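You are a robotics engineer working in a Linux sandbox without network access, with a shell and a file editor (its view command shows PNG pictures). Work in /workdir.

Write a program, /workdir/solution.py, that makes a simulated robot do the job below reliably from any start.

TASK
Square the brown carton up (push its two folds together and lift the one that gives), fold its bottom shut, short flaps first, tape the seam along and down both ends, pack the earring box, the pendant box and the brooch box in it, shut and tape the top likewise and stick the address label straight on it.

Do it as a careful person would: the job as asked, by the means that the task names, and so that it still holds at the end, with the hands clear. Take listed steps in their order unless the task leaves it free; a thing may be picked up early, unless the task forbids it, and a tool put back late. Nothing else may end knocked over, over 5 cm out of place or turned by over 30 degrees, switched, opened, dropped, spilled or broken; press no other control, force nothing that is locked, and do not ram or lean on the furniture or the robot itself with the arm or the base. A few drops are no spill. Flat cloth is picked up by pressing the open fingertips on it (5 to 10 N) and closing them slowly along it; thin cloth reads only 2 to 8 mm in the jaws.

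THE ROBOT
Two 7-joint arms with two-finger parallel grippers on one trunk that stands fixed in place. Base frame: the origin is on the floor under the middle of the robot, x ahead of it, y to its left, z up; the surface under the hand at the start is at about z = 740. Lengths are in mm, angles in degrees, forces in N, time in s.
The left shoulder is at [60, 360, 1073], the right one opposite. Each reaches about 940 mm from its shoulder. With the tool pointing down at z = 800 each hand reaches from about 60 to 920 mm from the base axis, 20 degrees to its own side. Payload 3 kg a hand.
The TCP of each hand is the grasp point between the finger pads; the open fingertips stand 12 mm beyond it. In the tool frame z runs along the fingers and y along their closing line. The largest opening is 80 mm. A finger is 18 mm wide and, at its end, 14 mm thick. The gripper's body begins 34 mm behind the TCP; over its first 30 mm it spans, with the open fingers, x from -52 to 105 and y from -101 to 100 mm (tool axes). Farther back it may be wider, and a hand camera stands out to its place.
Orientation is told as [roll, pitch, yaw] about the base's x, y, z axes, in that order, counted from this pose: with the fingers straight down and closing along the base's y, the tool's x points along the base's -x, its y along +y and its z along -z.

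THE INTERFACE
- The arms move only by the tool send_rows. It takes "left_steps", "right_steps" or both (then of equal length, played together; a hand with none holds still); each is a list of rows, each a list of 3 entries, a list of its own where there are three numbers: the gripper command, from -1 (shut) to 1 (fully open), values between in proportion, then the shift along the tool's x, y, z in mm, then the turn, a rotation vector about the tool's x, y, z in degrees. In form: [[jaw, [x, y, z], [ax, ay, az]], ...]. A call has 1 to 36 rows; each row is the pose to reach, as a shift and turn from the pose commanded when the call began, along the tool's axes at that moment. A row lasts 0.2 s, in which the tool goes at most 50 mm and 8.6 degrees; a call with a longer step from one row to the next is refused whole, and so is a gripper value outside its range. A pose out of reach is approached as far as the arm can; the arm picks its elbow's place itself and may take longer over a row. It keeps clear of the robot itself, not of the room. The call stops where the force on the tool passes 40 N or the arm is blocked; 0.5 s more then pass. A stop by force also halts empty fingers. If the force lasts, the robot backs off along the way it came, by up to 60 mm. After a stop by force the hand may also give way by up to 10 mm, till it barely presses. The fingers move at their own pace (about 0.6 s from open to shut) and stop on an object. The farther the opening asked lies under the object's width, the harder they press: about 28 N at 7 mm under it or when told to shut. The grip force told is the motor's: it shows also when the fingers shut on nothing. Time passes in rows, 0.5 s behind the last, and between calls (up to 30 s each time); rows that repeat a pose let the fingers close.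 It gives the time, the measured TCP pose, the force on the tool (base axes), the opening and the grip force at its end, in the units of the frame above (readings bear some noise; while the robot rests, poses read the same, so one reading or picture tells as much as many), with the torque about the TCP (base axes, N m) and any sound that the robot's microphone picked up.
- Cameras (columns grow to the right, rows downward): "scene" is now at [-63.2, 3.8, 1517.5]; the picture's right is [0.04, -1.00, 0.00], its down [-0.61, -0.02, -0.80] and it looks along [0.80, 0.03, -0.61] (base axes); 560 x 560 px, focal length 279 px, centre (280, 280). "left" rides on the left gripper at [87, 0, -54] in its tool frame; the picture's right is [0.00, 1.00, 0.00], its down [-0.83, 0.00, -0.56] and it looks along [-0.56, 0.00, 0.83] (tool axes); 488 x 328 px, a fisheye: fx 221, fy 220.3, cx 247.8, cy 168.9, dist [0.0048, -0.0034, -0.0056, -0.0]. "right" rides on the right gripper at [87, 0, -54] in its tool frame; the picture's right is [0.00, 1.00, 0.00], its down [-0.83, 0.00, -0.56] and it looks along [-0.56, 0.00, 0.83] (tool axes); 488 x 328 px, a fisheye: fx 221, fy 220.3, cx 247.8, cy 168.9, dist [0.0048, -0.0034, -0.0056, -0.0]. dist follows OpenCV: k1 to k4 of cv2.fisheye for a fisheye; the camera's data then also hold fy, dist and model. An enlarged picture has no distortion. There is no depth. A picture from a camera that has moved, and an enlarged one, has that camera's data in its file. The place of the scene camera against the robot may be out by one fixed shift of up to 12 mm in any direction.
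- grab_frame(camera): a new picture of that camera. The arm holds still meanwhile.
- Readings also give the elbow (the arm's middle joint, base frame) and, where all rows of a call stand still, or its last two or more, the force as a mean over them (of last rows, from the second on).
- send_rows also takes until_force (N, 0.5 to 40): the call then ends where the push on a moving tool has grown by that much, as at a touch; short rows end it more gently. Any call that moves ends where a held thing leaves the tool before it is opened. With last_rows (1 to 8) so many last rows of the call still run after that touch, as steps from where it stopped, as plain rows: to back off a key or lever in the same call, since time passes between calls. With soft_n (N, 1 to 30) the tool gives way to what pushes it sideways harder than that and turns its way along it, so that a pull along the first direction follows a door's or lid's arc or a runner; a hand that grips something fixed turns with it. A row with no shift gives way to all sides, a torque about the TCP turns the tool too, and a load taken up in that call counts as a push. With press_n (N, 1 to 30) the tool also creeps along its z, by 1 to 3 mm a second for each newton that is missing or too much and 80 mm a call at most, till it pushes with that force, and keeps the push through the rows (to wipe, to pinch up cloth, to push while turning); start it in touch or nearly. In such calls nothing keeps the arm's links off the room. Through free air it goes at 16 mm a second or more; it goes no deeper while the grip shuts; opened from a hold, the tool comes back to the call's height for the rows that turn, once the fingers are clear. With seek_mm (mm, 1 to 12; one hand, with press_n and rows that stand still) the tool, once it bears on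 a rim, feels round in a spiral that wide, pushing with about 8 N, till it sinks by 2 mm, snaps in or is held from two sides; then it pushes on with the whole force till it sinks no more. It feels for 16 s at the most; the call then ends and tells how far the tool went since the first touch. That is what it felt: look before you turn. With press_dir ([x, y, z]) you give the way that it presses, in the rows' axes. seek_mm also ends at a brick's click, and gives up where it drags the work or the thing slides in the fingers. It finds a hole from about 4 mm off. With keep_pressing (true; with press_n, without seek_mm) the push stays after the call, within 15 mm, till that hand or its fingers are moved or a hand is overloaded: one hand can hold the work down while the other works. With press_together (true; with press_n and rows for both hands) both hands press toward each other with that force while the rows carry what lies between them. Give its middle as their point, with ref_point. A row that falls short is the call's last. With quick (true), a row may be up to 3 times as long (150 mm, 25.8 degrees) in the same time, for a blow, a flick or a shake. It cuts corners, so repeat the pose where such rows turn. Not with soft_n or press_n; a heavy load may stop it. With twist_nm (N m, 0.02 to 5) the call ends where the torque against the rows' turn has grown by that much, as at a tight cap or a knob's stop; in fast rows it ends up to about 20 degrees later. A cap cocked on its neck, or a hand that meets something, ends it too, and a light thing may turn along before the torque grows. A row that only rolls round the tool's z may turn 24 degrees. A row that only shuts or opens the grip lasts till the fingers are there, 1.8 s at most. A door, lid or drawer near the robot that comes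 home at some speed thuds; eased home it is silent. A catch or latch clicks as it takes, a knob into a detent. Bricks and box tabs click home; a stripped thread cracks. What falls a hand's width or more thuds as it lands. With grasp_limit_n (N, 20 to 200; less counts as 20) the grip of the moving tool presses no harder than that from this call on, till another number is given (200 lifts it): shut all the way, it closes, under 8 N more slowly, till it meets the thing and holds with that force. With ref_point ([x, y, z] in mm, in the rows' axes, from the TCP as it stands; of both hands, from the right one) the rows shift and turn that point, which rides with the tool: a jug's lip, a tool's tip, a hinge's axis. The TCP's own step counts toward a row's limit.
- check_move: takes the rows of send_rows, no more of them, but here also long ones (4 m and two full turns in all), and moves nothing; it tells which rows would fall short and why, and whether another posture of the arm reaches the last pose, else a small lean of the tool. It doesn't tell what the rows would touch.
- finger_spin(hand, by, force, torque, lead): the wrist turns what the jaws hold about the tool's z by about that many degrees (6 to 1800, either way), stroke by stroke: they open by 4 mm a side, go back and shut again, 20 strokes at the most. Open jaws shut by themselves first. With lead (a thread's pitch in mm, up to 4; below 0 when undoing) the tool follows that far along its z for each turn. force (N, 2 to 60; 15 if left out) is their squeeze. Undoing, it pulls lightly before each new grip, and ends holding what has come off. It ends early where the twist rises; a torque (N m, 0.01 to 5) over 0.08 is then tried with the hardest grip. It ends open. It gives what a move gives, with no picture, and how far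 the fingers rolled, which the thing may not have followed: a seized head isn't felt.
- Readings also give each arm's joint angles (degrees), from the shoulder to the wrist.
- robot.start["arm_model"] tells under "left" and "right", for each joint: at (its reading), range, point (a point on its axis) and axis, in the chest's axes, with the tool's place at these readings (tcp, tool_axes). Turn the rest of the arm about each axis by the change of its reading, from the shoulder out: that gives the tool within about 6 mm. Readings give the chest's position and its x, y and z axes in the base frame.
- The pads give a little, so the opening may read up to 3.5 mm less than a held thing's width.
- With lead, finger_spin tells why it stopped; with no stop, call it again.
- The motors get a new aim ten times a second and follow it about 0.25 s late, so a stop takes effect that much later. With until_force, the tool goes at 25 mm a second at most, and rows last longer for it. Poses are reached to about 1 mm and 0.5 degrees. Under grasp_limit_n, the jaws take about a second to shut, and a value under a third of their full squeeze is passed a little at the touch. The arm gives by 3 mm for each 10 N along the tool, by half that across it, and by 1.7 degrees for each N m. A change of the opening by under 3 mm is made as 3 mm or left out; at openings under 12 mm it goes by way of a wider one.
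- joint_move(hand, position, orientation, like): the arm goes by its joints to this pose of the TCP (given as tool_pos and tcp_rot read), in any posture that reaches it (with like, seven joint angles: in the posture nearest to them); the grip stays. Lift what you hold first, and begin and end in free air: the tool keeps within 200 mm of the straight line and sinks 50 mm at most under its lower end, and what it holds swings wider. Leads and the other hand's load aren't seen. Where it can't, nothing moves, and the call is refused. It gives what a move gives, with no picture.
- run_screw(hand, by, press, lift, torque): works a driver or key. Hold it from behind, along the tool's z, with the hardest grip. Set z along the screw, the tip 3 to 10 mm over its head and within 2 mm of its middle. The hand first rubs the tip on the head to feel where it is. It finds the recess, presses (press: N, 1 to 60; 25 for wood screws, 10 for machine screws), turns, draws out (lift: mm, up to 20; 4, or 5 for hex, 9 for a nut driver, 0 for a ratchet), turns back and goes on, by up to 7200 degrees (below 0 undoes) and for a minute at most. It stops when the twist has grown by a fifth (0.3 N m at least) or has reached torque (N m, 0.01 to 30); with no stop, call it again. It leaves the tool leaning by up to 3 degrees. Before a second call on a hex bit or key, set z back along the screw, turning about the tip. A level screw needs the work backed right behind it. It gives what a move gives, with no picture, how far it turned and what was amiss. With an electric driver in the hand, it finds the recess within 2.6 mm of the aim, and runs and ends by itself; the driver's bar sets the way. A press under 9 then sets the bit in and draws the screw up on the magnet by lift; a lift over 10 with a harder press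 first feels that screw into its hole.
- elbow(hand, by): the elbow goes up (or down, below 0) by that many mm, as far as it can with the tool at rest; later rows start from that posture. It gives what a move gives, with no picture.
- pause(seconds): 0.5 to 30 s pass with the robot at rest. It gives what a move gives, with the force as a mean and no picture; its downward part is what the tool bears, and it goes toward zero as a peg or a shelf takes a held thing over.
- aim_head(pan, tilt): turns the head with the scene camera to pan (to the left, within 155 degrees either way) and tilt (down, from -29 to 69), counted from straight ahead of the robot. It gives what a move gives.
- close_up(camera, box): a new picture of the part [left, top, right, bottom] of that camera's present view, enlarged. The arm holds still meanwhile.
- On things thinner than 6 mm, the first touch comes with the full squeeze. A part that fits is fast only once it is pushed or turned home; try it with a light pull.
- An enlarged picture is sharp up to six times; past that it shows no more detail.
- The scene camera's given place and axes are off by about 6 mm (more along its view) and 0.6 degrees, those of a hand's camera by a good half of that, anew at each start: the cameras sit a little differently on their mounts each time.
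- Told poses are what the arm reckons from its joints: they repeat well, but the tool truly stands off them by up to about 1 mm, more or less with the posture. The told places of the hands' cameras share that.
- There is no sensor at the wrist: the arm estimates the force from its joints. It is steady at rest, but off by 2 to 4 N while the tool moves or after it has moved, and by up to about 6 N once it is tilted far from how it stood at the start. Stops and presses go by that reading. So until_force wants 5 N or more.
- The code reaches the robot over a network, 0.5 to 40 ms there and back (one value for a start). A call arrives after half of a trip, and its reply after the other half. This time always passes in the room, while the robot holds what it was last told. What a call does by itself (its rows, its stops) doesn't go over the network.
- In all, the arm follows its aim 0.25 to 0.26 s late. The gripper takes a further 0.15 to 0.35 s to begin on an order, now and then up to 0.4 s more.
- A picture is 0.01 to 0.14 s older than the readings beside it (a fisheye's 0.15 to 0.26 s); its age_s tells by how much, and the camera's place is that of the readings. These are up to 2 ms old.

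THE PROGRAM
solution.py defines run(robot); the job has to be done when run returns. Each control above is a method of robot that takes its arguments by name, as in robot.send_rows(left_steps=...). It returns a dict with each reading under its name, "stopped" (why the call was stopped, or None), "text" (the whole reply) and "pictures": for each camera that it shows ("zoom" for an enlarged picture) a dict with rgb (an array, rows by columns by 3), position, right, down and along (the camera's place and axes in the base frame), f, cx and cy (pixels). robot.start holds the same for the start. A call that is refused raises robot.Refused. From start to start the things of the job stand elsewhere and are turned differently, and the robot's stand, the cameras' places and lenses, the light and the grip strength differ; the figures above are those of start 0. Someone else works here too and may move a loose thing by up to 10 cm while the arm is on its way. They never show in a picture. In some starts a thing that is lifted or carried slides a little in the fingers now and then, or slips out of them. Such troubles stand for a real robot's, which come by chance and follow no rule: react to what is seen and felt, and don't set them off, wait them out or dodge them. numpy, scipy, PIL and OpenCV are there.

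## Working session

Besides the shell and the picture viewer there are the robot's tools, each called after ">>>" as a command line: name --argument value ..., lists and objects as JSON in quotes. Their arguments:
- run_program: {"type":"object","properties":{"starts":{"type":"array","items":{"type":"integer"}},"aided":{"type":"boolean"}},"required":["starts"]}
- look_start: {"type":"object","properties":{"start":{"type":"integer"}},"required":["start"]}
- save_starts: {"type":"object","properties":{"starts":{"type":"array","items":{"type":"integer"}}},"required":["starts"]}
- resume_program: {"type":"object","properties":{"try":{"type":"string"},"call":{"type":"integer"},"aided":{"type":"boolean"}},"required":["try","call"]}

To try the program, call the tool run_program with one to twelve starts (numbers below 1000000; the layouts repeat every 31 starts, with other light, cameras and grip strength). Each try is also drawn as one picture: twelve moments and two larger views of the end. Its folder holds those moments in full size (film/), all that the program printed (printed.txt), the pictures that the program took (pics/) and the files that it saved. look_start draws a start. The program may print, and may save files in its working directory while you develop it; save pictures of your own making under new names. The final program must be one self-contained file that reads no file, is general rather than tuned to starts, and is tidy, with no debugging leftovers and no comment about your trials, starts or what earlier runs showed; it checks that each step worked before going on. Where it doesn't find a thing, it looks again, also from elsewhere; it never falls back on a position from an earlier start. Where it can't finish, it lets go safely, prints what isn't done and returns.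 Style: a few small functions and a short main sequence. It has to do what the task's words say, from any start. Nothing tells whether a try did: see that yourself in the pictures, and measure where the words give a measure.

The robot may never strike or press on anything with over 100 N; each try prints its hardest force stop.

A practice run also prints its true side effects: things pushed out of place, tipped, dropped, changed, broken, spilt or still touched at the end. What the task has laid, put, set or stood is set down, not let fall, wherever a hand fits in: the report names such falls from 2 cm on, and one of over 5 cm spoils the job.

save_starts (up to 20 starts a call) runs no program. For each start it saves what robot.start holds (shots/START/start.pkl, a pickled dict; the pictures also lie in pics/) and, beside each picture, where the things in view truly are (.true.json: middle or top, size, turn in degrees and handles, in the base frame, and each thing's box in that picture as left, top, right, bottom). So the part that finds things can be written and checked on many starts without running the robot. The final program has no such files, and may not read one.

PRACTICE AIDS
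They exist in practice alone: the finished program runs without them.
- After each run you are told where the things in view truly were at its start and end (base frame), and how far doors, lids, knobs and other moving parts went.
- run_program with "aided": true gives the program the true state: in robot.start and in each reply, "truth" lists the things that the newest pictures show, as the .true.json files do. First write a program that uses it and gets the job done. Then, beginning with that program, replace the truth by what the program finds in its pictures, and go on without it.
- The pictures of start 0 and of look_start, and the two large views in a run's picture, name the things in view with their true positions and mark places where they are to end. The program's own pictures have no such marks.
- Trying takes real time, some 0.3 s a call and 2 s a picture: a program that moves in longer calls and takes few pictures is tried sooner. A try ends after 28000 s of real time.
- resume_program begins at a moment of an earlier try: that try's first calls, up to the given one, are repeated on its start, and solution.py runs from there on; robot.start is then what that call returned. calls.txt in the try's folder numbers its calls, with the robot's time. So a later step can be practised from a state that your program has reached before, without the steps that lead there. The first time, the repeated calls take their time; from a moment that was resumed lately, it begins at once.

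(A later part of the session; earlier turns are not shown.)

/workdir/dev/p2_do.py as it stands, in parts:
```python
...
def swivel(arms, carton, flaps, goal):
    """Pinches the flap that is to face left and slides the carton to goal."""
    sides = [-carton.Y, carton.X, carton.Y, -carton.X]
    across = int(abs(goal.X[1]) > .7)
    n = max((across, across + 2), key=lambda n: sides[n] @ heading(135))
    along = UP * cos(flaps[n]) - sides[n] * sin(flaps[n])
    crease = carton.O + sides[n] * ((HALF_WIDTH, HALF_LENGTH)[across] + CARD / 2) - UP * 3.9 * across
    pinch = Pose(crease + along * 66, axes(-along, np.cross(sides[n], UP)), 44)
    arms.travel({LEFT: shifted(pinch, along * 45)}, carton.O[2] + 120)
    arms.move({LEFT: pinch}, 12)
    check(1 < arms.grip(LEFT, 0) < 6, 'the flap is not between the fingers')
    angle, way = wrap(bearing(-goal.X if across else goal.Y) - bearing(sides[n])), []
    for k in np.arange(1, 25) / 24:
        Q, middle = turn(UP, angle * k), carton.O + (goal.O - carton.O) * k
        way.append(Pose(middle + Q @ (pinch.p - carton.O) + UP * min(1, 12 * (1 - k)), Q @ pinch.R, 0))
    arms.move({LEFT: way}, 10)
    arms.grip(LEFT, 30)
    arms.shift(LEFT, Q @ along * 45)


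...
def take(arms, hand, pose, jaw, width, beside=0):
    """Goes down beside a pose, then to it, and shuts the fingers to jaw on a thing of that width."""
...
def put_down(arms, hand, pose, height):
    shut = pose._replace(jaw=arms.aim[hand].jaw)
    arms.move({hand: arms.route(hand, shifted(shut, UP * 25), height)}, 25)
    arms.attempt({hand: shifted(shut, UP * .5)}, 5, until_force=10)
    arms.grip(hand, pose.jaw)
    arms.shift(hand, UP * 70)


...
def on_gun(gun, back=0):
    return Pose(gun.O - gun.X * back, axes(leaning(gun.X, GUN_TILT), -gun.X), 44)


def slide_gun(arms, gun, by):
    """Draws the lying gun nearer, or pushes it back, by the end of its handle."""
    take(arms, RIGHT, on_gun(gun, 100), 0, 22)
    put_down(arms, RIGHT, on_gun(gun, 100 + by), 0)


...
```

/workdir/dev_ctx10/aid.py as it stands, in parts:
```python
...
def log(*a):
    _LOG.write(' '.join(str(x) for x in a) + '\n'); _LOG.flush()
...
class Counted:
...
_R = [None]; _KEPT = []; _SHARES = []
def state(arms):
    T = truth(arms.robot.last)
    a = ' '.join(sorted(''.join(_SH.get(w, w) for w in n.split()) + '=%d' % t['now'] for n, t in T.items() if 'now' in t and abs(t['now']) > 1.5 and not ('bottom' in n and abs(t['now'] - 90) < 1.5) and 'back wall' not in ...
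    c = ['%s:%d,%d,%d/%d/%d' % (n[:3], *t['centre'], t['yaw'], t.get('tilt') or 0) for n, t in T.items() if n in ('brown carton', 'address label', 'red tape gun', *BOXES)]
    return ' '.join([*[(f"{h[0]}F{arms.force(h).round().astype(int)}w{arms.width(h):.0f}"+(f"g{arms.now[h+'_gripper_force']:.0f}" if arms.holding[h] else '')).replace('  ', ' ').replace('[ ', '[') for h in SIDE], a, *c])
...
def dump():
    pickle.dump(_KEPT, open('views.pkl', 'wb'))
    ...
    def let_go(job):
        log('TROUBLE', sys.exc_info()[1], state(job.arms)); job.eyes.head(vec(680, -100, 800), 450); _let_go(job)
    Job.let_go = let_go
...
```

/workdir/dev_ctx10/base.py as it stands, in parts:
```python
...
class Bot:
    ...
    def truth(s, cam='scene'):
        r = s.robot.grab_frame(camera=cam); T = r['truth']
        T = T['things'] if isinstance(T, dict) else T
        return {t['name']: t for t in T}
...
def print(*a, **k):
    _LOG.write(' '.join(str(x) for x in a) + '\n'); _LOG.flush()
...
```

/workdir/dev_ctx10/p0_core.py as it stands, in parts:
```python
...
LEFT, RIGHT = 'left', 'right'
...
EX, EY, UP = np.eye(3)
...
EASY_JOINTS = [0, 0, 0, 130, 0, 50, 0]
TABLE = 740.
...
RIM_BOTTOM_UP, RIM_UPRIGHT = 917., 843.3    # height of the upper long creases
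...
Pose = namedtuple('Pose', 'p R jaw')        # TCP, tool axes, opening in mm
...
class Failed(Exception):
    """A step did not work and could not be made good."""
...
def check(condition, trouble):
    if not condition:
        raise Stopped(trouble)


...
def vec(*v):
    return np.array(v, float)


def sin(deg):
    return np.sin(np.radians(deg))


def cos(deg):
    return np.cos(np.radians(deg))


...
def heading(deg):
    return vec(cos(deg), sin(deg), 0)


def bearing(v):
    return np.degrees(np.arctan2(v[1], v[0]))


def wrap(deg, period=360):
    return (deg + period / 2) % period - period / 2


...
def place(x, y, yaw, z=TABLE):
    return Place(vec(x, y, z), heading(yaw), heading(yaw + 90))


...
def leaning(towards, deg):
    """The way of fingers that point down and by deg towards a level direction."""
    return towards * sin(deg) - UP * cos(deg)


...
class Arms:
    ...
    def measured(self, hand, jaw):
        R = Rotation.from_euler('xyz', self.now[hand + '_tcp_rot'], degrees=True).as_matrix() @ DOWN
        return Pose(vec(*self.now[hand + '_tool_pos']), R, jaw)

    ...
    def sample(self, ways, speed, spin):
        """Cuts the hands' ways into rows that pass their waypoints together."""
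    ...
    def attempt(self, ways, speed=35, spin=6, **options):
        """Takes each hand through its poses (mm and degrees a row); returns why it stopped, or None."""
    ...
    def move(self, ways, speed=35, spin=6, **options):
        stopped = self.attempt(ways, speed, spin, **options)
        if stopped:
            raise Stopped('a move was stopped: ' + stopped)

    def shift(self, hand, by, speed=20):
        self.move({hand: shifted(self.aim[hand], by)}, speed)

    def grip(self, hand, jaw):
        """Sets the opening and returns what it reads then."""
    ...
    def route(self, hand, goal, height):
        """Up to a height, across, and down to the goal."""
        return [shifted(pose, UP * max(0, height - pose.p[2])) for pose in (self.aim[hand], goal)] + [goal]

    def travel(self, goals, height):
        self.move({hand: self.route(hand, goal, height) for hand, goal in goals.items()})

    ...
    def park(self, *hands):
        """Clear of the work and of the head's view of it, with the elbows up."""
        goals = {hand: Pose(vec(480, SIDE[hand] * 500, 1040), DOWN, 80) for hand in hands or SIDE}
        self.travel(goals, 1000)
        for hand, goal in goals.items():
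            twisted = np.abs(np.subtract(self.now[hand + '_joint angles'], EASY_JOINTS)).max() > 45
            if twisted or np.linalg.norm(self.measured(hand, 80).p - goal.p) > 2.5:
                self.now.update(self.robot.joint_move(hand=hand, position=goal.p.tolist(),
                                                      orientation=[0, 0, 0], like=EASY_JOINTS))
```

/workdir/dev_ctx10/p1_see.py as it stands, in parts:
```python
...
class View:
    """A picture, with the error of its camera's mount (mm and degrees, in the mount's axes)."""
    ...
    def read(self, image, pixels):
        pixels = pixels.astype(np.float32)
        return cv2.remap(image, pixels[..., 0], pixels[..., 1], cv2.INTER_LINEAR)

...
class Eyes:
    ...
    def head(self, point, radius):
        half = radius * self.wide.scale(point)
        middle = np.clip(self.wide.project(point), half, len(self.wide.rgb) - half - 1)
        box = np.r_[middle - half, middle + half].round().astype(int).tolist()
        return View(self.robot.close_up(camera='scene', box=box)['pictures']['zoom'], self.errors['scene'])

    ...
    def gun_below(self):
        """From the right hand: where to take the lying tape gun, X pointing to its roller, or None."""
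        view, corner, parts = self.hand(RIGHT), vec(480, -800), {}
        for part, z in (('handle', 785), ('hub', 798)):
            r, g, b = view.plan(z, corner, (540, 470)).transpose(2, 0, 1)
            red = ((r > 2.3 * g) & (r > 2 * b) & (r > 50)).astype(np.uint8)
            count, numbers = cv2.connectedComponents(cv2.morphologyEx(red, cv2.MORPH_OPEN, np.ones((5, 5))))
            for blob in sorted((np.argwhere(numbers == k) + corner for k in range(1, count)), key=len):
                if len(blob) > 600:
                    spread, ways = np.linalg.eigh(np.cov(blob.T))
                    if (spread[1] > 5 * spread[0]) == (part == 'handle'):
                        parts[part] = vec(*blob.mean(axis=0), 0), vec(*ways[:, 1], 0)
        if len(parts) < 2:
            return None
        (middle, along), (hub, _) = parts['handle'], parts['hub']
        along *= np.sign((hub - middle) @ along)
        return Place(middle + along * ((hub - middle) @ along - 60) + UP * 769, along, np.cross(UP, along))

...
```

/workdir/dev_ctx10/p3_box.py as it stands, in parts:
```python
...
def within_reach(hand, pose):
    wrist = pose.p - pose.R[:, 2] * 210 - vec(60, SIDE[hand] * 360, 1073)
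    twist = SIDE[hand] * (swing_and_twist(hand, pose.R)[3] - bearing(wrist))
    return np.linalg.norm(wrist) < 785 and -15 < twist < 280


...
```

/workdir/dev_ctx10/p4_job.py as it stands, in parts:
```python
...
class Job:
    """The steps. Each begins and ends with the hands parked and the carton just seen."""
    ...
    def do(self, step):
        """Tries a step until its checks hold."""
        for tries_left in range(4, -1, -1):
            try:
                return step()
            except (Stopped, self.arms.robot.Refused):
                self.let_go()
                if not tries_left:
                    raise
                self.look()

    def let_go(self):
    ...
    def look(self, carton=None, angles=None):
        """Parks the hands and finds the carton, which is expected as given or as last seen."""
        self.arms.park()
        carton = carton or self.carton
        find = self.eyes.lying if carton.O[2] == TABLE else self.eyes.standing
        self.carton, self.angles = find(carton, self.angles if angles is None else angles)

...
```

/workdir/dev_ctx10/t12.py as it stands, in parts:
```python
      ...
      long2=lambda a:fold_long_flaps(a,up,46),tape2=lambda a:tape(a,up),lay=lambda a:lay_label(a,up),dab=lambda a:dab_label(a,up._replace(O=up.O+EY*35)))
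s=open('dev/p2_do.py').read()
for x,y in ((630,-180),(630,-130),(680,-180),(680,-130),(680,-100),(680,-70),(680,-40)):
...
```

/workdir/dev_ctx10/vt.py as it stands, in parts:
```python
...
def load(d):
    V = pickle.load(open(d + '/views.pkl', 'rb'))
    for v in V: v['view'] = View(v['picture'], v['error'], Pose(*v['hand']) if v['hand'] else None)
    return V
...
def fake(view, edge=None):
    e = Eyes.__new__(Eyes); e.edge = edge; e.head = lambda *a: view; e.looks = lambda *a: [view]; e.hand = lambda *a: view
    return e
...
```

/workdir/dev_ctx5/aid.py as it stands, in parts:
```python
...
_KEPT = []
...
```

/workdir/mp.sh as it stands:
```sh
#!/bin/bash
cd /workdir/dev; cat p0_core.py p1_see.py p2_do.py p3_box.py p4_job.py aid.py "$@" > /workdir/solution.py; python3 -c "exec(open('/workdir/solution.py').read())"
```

```bash
cd /workdir; cat > dev/t20.py <<'EOF'
exec(open('/workdir/dev/vt.py').read())
ims=[]
for d in sorted(glob.glob('runs/06[01]_*')+glob.glob('runs/072_*')):
    if not os.path.exists(d+'/views.pkl'): continue
    V=pickle.load(open(d+'/views.pkl','rb')); out=[]
    for v in V:
        if v['camera']=='right' and (any(t[0]=='red tape gun' for t in v['told']) or (not v['told'] and v['hand'][0][1]<-400)):
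            view=View(v['picture'], v['error'], Pose(*v['hand']))
            r=fake(view).gun_below(); t=v['truth'].get('red tape gun')
            if r is None or t is None: out.append('#%d:%s'%(v['n'],'None' if r is None else 'notruth')); continue
            p=(r.O + r.X * 26 + r.Y * 15.5)[:2]
            e=p-t['centre'][:2]; X=heading(t['yaw'])[:2]
            out.append('%.0f/%.0f/%.0f'%(e@X,e@[-X[1],X[0]],wrap(bearing(r.X)-t['yaw'])))
    print(d[5:],*out)
EOF
python3 dev/t20.py > /tmp/old.txt; 
python3 - <<'EOF'
import re
s=open('/workdir/dev/p1_see.py').read()
s=s.replace("red = ((r > 2.3 * g) & (r > 2 * b) & (r > 50)).astype(np.uint8)","red = ((r > 1.7 * g) & (r - g > 3 * abs(g - b)) & (r > 50)).astype(np.uint8)")
open('/workdir/dev/p1_see.py','w').write(s)
EOF
python3 dev/t20.py > /tmp/new.txt; paste -d'\n' /tmp/old.txt /tmp/new.txt
```

```text
060_start36 #8:None 0/6/-0 0/-1/0 0/6/-0 0/-1/0 -0/6/-0 -0/-1/0
060_start36 #8:None 0/6/-0 0/-1/0 0/6/-0 0/-1/-0 -0/6/-0 -1/-1/0
060_start37 #8:None -1/3/-0 -1/-3/-0
060_start37 #8:None -1/2/-0 -1/-3/-0
060_start43 -2/1/3 -2/-0/0 -2/-0/2 -1/-1/-1 -2/1/3 -2/-0/1 -2/0/2 -2/-1/-1 -2/-0/2 -2/-1/-0
060_start43 -2/-3/0 -2/-1/-1 -2/-2/0 -2/-2/-1 -3/-2/0 -2/-1/-0 -2/-2/-0 -2/-1/-1 -3/-2/-0 -2/-2/-1
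060_start45 -1/3/0 -1/-1/0 -1/3/-0 -1/-0/1 -2/2/-1 -1/-1/-0
060_start45 -2/2/-0 -1/-1/0 -2/2/-1 -1/-1/0 -2/2/-1 -1/-1/-0
060_start46 -3/-1/-1 -2/-1/-0 -3/0/-0 -2/-2/-0 -2/-0/-1 -0/-1/-1 -1/0/-0 0/-1/0 -2/-1/-0 -0/-2/0 -2/-0/-0 -0/-1/0 -2/-0/-0 -1/-1/0 -2/-1/-1 -0/-1/1
060_start46 -3/-1/-1 -3/-2/-0 -3/-1/-1 -3/-2/-0 -2/-0/-1 -1/-2/-1 -1/-0/-1 -0/-1/-0 -2/-1/-1 -1/-2/-0 -2/-1/-1 -1/-2/-0 -2/-0/-0 -1/-2/-0 -2/-1/-1 -1/-2/-0
060_start47 #8:None -2/7/-0 -1/0/1 -2/7/-0 -1/1/1 -1/7/0 -0/1/1
060_start47 #8:None -2/6/-0 -1/-0/0 -2/6/-0 -1/-1/0 -1/6/-0 -1/-0/1
060_start59 -1/1/1 -0/1/1 -0/1/1 -0/1/1 0/-0/0 0/-0/0 0/-1/0 1/-1/0 0/0/1 0/-1/0
060_start59 -1/-0/0 -0/-0/0 -1/-0/0 -1/0/0 -0/-0/0 0/-1/-0 0/-1/1 1/-1/0 0/-0/1 0/-1/0
060_start60 2/-5/3 1/-3/-0 0/-3/-0 1/-3/-1 1/-3/0 1/-3/-0
060_start60 1/-6/-0 1/-3/-0 -0/-3/-0 0/-3/-1 1/-4/-0 1/-4/-0
060_start63 -1/-1/3 -1/-2/-0 -1/-1/3 -1/-2/0 -1/-1/3 -1/-2/0 -2/-0/4 -1/-2/-0 -1/-0/3 -1/-2/-0 -1/-1/3 -1/-2/0
060_start63 -2/-2/0 -1/-2/-0 -2/-3/0 -1/-2/-0 -2/-3/0 -1/-3/-0 -2/-2/0 -1/-2/-0 -2/-2/0 -1/-2/-0 -2/-2/0 -1/-3/-1
060_start71 -2/-2/-0 -1/-2/-1 -2/-2/0 -1/-2/-1 -2/-2/-0 -1/-1/-1 -1/-1/1 -1/-2/-0 -2/-1/0 -1/-2/-1
060_start71 -2/-2/-0 -1/-2/-1 -2/-2/-0 -1/-2/-1 -2/-2/-1 -1/-2/-1 -2/-2/0 -1/-2/-0 -2/-2/-0 -1/-2/-1
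060_start80 #8:None -2/5/-1 -1/1/1 -2/5/-1 -1/0/1 -3/4/-1 -1/0/1
060_start80 #8:None -2/5/-0 -1/-1/-0 -2/4/-1 -1/-1/-0 -3/5/-1 -1/-1/-0
060_start85 -2/1/1 -2/-1/1 -2/-0/0 -2/-1/1 -1/0/0 -0/-1/0
060_start85 -3/-0/0 -2/-1/1 -3/-0/-0 -2/-1/1 -1/-1/-0 -0/-1/0
061_start100 1/4/-0 1/0/1 0/4/-0 1/1/1 1/3/0 1/-0/2
061_start100 0/4/-0 1/-1/0 0/4/-0 1/-0/0 1/3/0 1/-1/0
061_start101 -0/-1/0 1/0/1 -0/-1/-0 0/0/1 -0/-1/-1 1/0/-0
061_start101 -1/-1/-0 0/-1/-0 -0/-1/-0 0/-1/-0 -0/-1/-1 0/-1/-1
061_start102 -1/-1/1 -1/-2/0 -1/-1/0 -1/-1/0 -0/0/0 0/-1/-0
061_start102 -1/-1/0 -1/-2/-0 -1/-1/0 -1/-2/0 -0/-0/0 0/-1/-0
061_start107 -2/2/-0 -1/-1/1 -1/3/-0 -1/-0/1
061_start107 -2/2/-0 -1/-1/0 -2/2/-0 -1/-1/0
061_start116 -4/-1/0 -3/-2/1 -3/-1/0 -3/-2/1 -2/-1/-1 -1/-1/0
061_start116 -4/-2/-0 -2/-3/0 -3/-2/-0 -3/-2/0 -3/-2/-1 -2/-2/-0
061_start122 1/-1/3 -0/-1/-0 1/-0/4 -0/-2/-1 1/-1/3 -0/-2/-1
061_start122 1/-4/-0 -0/-1/-0 0/-4/-0 -0/-2/-0 0/-4/-0 -0/-2/-1
061_start93 -0/-0/0 0/0/1 0/1/1 -0/0/1 #174:None #177:None #180:None #183:None
061_start93 -0/-0/-0 0/-1/-0 -0/0/0 -0/-1/0 #174:None -15/-49/179 #180:None #183:None
061_start94 -0/0/3 -0/-2/-0 -1/-0/3 -0/-2/-0 -1/-0/3 -0/-2/-0
061_start94 -1/-1/0 -1/-2/-0 -1/-1/1 -1/-2/-0 -1/-2/0 -1/-2/-0
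061_start95 -0/-1/-0 2/-2/-0 0/-1/-0 2/-2/0 1/-1/0 2/-2/0
061_start95 -0/-1/-0 0/-2/-0 -0/-1/-0 -0/-2/-0 0/-1/-0 0/-2/-0
061_start96 1/5/-0 1/-2/1 1/-4/-1 1/-2/1 1/5/-0 1/-2/0
061_start96 1/4/-0 0/-3/-0 1/4/0 -0/-3/-0 1/4/-0 0/-3/-0
061_start97 -0/-1/1 0/-2/0 -0/-1/1 0/-2/0 0/-1/1 1/-2/-0
061_start97 -0/-1/0 0/-2/0 -0/-1/0 0/-2/0 0/-1/0 0/-2/0
061_start99 #8:None -1/4/0 0/-0/1 -0/4/0 -0/-0/1 -1/4/0 -1/-0/1
061_start99 #8:None -1/4/-0 -0/-1/-0 -0/4/-0 -1/-1/-0 -1/4/0 -1/-1/0
072_start103 -0/-3/1 0/-2/-0 -0/-3/0 0/-2/0 -0/-3/1 1/-2/1
072_start103 -1/-3/0 -0/-2/-0 -0/-3/0 -0/-3/-0 -0/-3/1 0/-2/-0
072_start104 -2/1/-0 0/-1/-0 -1/1/-0 0/-0/-0 -2/1/-1 -0/-0/-1
072_start104 -2/2/-0 0/-1/-0 -1/1/-0 0/-0/0 -2/1/-2 -1/-0/-1
072_start106 -1/-1/0 -0/-2/-1 -0/-1/0 -0/-1/-1 #204:None #207:None #210:None #213:None
072_start106 -1/-1/-0 -0/-2/-0 -1/-1/-0 -0/-1/-0 #204:None #207:None #210:None #213:None
072_start107 -2/2/-0 -1/-0/1 -2/2/-0 -1/-1/1 -2/3/-1 -1/-1/-0
072_start107 -2/2/-0 -1/-1/0 -2/2/-0 -1/-1/0 -2/2/-1 -2/-1/-0
072_start110 #25:None -2/4/-0 16/-1/-0 #34:None -0/-1/5 18/-3/-0 18/-1/0 -7/-30/-12 10/-4/-1 16/-1/0 -4/-29/-11 10/-3/-1 17/-2/-0 #231:None -3/2/-0 #237:None -0/-4/5 18/-3/-0 16/-2/0 #259:None -3/2/-0 14/-1/0 17/-2/1 #282:None -3/3/1 #288:None -0/-3/6 #294:None #297:None
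072_start110 -1/2/2 -2/4/-0 -1/-1/0 -1/-1/0 -2/-0/5 -1/-1/-0 -0/-0/0 -2/1/1 -0/-1/0 -1/-1/0 -2/-0/1 -0/-2/-0 -1/-1/-0 -2/-0/1 -3/2/-0 -1/-2/0 -2/-2/5 -1/-2/0 -1/-1/0 -2/-1/1 -3/2/-0 -1/-1/-0 -1/-2/0 -1/-1/1 -3/2/-0 -1/-2/0 -2/-2/5 -1/-2/0 -1/-1/-0
072_start112 -1/-1/2 1/-2/-1 -0/-2/2 1/-2/-1 -1/-0/3 1/-2/-1
072_start112 -1/-2/-0 -0/-2/-1 -1/-2/-0 -0/-2/-1 -2/-1/-0 -1/-2/-1
072_start113 1/0/-0 1/-1/2 1/0/-0 1/-2/1 1/0/-0 1/-3/-0
072_start113 1/1/0 1/-2/1 1/1/0 1/-2/0 1/1/-0 1/-3/-0
072_start115 #8:None -1/6/-0 -0/-2/-0 -0/6/-0 0/-2/-0 -0/6/-1 0/-1/-0
072_start115 #8:None -1/6/-0 -0/-1/-0 -1/6/-0 0/-1/0 -0/6/-0 0/-2/-0
072_start116 -3/-1/0 -3/-2/0 -4/-1/0 -3/-2/1 -3/-1/0 -3/-2/0 -4/-1/-1 -3/-2/-0
072_start116 -3/-2/-0 -3/-2/0 -4/-2/-0 -3/-2/0 -3/-1/-0 -3/-2/0 -4/-1/-1 -3/-2/-0
072_start117 0/-0/0 2/-1/0 -0/-0/0 2/-1/0 -0/0/1 1/-1/1 1/1/1 6/-1/0
072_start117 -0/0/1 0/-1/0 -0/-0/1 1/-1/0 -0/-0/1 0/-1/1 0/1/1 0/-1/1
072_start118 0/-1/0 1/-2/-0 0/-2/0 1/-2/-0 -0/-1/-0 1/-2/-1
072_start118 -0/-2/0 0/-2/-0 -0/-2/0 0/-2/-0 -0/-1/-0 0/-2/-1
072_start97 -0/-1/1 0/-2/0 -0/-1/1 0/-2/0 -1/-1/0 0/-2/0
072_start97 -1/-2/0 0/-2/0 -0/-1/0 0/-2/0 -1/-1/0 0/-2/0
```

```bash
cd /workdir; for d in runs/060_* runs/061_* runs/072_*; do echo "$d: $(grep -h -E 'STOP' $d/log.txt | sed -E 's/ lF.*STOP//' | cut -c1-110 | tr '\n' ';')"; done | cut -c1-420
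```

```text
runs/060_start36: 
runs/060_start37: #57 put_down:2 stopped in row 4 (right hand): the held thing left the tool; the commanded pose is now the meas;
runs/060_start43: #324 lower_in:9 stopped in row 6 (left hand): the force on the tool changed by as much as was asked; the comma;
runs/060_start45: #325 pack:8 stopped in row 6 (left hand): the held thing left the tool; the commanded pose is now the measured;#439 park:3 right hand out of reach, approached as far as the arm can: row 6 (row 6: joint 7 at its end (1 is ;
runs/060_start46: 
runs/060_start47: 
runs/060_start59: 
runs/060_start60: #1599 break_creases:17 stopped in row 5 (right hand): the force on the tool passed its limit at 40 N (the read;#1609 break_creases:17 stopped in row 5 (right hand): the force on the tool passed its limit at 40 N (the read;#1619 break_creases:17 stopped in row 5 (right hand): the force on the tool passed its limit at 40 N (the read;#1668 put_down:2 stopped in row 5 (left hand): the held thing left th
runs/060_start63: 
runs/060_start71: 
runs/060_start80: #239 pack:8 stopped in row 5 (left hand): the held thing left the tool; the commanded pose is now the measured;
runs/060_start85: #2389 roll_over:9 stopped in row 8 (left hand): the arm was blocked (hand on something outside); the commanded;#2410 roll_over:9 stopped in row 8 (left hand): the arm was blocked (hand on something outside); the commanded;#2431 roll_over:9 stopped in row 8 (left hand): the arm was blocked (hand on something outside); the commanded;#2452 roll_over:9 stopped in row 8 (left hand): the arm was blocked (
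runs/061_start100: #376 park:3 the controller broke the call off; the robot may have moved;
runs/061_start101: #98 put_down:2 stopped in row 5 (left hand): the held thing left the tool; the commanded pose is now the measu;
runs/061_start102: #383 put_down:2 stopped in row 9 (right hand): the held thing left the tool; the commanded pose is now the mea;
runs/061_start107: 
runs/061_start116: 
runs/061_start122: #302 lower_in:7 stopped in row 14 (left hand): the held thing left the tool; the commanded pose is now the mea;#490 park:3 the controller broke the call off; the robot may have moved;
runs/061_start93: #162 tape_seam:6 stopped in row 28 (right hand): the held thing left the tool; the commanded pose is now the m;
runs/061_start94: 
runs/061_start95: 
runs/061_start96: 
runs/061_start97: #115 break_creases:18 stopped in row 22 (left hand): the force on the tool passed its limit at 40 N (the readi;#368 take_label:8 stopped in row 8 (left hand): the force on the tool passed its limit at 40 N (the readings a;
runs/061_start99: 
runs/072_start103: 
runs/072_start104: 
runs/072_start106: #192 tape_seam:6 stopped in row 32 (right hand): the held thing left the tool; the commanded pose is now the m;
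runs/072_start107: 
runs/072_start110: #201 take:2 stopped in row 9 (right hand): the force on the tool passed its limit at 40 N (the readings are fr;#220 take:3 stopped in row 3 (right hand): the force on the tool changed by as much as was asked; the commande;#247 take:2 stopped in row 9 (right hand): the force on the tool passed its limit at 40 N (the readings are fr;#270 take:3 stopped in row 3 (right hand): the force on the tool cha
runs/072_start112: #244 pack:8 stopped in row 8 (left hand): the held thing left the tool; the commanded pose is now the measured;#261 pack:8 stopped in row 6 (left hand): the held thing left the tool; the commanded pose is now the measured;
runs/072_start113: 
runs/072_start115: 
runs/072_start116: #138 put_down:3 stopped in row 5 (left hand): the force on the tool changed by as much as was asked; the comma;#167 put_down:2 stopped in row 6 (right hand): the held thing left the tool; the commanded pose is now the mea;#328 put_down:3 stopped in row 5 (right hand): the force on the tool changed by as much as was asked; the comm;#488 swivel:15 left hand out of reach, approached as far as the arm 
runs/072_start117: #118 break_creases:19 stopped in row 21 (left hand): the force on the tool passed its limit at 40 N (the readi;#130 break_creases:19 stopped in row 21 (left hand): the force on the tool passed its limit at 40 N (the readi;#356 tape:9 stopped in row 4 (right hand): the held thing left the tool; the commanded pose is now the measure;#420 park:3 the controller broke the call off; the robot may have mo
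runs/072_start118: #140 put_down:2 stopped in row 23 (left hand): the held thing left the tool; the commanded pose is now the mea;#280 put_down:3 stopped in row 5 (right hand): the force on the tool changed by as much as was asked; the comm;#441 take_label:8 stopped in row 8 (left hand): the force on the tool passed its limit at 40 N (the readings a;
runs/072_start97: 
```

```bash
cd /workdir; python3 - <<'EOF'
def sub(f, a, b):
    s=open(f).read(); assert s.count(a)==1, (f, a, s.count(a)); open(f,'w').write(s.replace(a,b))
sub('dev/p2_do.py', """    along = UP * cos(flaps[n]) - sides[n] * sin(flaps[n])
""", """    along = -leaning(sides[n], .65 * flaps[n])
""")
sub('dev/p2_do.py', "np.cross(sides[n], UP)), 44)", "np.cross(sides[n], UP)), 72)")
sub('dev/p2_do.py', """    arms.grip(LEFT, 30)
    arms.shift(LEFT, Q @ along * 45)""", """    arms.grip(LEFT, pinch.jaw)
    arms.shift(LEFT, Q @ along * 45)""")
sub('dev/p0_core.py', """        self.travel(goals, 1000)
        for hand, goal in goals.items():
""", """        stopped = self.attempt({hand: self.route(hand, goal, 1000) for hand, goal in goals.items()})
        check(not stopped or 'out of reach' in stopped, f'a move was stopped: {stopped}')
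        for hand, goal in goals.items():
""")
sub('dev/p0_core.py', """                                                      orientation=[0, 0, 0], like=EASY_JOINTS))
""", """                                                      orientation=[0, 0, 0], like=EASY_JOINTS))
                self.aim[hand] = self.measured(hand, 80) if self.now['stopped'] else goal
""")
sub('dev/p4_job.py', """        for tries_left in range(4, -1, -1):
            try:
                return step()
            except (Stopped, self.arms.robot.Refused):
                self.let_go()
                if not tries_left:
                    raise
                self.look()
""", """        for tries in range(6):
            try:
                if tries:
                    self.let_go()
                    self.look()
                return step()
            except (Stopped, self.arms.robot.Refused) as trouble:
                reason = trouble
        raise Failed(reason)
""")
sub('dev/aid.py', "log('TROUBLE', sys.exc_info()[1], state(job.arms));", "log('TROUBLE', sys.exc_info()[1] or sys._getframe(1).f_locals.get('reason'), state(job.arms));")
EOF
cat dev/e32.py | head -40
```

```text
def setup(robot):
    _R[0] = r = Counted(robot)
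    r.start = {**robot.pause(seconds=.5), 'pictures': robot.grab_frame(camera='scene')['pictures']}
    job = Job(r); arms, eyes = job.arms, job.eyes
    for e, v in zip(eyes.errors.values(), ([-8.9, -1.5, -3.5, 0.3, -0.0, -0.1], [0.8, -1.2, -1.3, 0.1, -0.1, -0.3], [0.8, -1.2, 1.9, 0.3, 0.0, 0.1])): e[:] = v
    job.carton = place(632, -174, -5, RIM_BOTTOM_UP); job.angles = [45, 90, 44, 90]
    return job, arms, eyes, r
def run(robot):
    job, arms, eyes, r = setup(robot)
    def seam(arms, carton):
        gun = partial(gun_at, carton); T = -10
        arms.move({RIGHT: [gun(60, 20, 0, -200), gun(134, 0, T, -110), gun(134, -42, T)]}, 25)
        def rep(*at):
            arms.attempt({RIGHT: [gun(*at)] * 4}, 4)
            g = truth(r.last)['red tape gun']
            print(at, arms.force(RIGHT), np.round(vec(*arms.now['right_ft_torque']) * 100), arms.width(RIGHT), g['centre'], g['tilt'], [l for l in arms.now['text'].split('\n') if 'heard' in l])
        for x in range(132, 95, -3): rep(x, -42, T)
        for z in range(-36, -5, 6): rep(106, z, T)
        raise Failed
    globals()['tape_seam'] = seam
    try: job.tape()
    except Failed: pass
    finally: dump()
```

```bash
cd /workdir; cat > dev/e40.py <<'EOF'

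def run(robot):
    _R[0] = r = Counted(robot)
    job = Job(r); arms, eyes = job.arms, job.eyes
    rng = np.random.default_rng(int(abs(r.start['right_tool_pos'][0] * 1000)))
    carton = place(630, -180, -4, RIM_BOTTOM_UP); gun_ = partial(gun_at, carton)
    try:
        arms.park()
        for k in range(3):
            try:
                gun = eyes.gun()
                if not within_reach(RIGHT, on_gun(gun)):
                    slide_gun(arms, gun, 45); gun = eyes.gun()
                home = on_gun(gun); aside = Pose(vec(620, home.p[1], 1000), home.R, 0)
                take(arms, RIGHT, home, 0, 22, -gun.X * 10)
                eyes.hand(RIGHT); _KEPT[-1]['tag'] = 'lifted'
                arms.move({RIGHT: aside}, 25)
                eyes.hand(RIGHT); _KEPT[-1]['tag'] = 'aside'
                way = [gun_(60, 20, 0, -200), gun_(134, 0, -1, -110), gun_(134, -41, -1)]
                if k == 2:
                    path = arms.sample({RIGHT: way}, 25, 6)[RIGHT]; n = rng.integers(len(path) // 4, len(path))
                    arms.move({RIGHT: path[:n]}, 25.1, 6.1); log('DROP', n, len(path), arms.aim[RIGHT].p)
                    arms.grip(RIGHT, 60); arms.park()
                    eyes.head(vec(740, -300, TABLE), 400); _KEPT[-1]['tag'] = 'dropped'
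                    print('DROP', n, len(path), truth(r.last).get('red tape gun'))
                    break
                arms.move({RIGHT: way}, 25)
                eyes.hand(RIGHT); _KEPT[-1]['tag'] = 'far'
                arms.move({RIGHT: [gun_(134, 0, -1, -110), gun_(60, 20, 0, -200), aside]}, 25)
                put_down(arms, RIGHT, home, 0); arms.park()
            except Stopped as e:
                log('TROUBLE', e); job.let_go()
    except Failed as e: print(e)
    finally: dump()
EOF
./mp.sh e40.py
```

```text
(no output)
```

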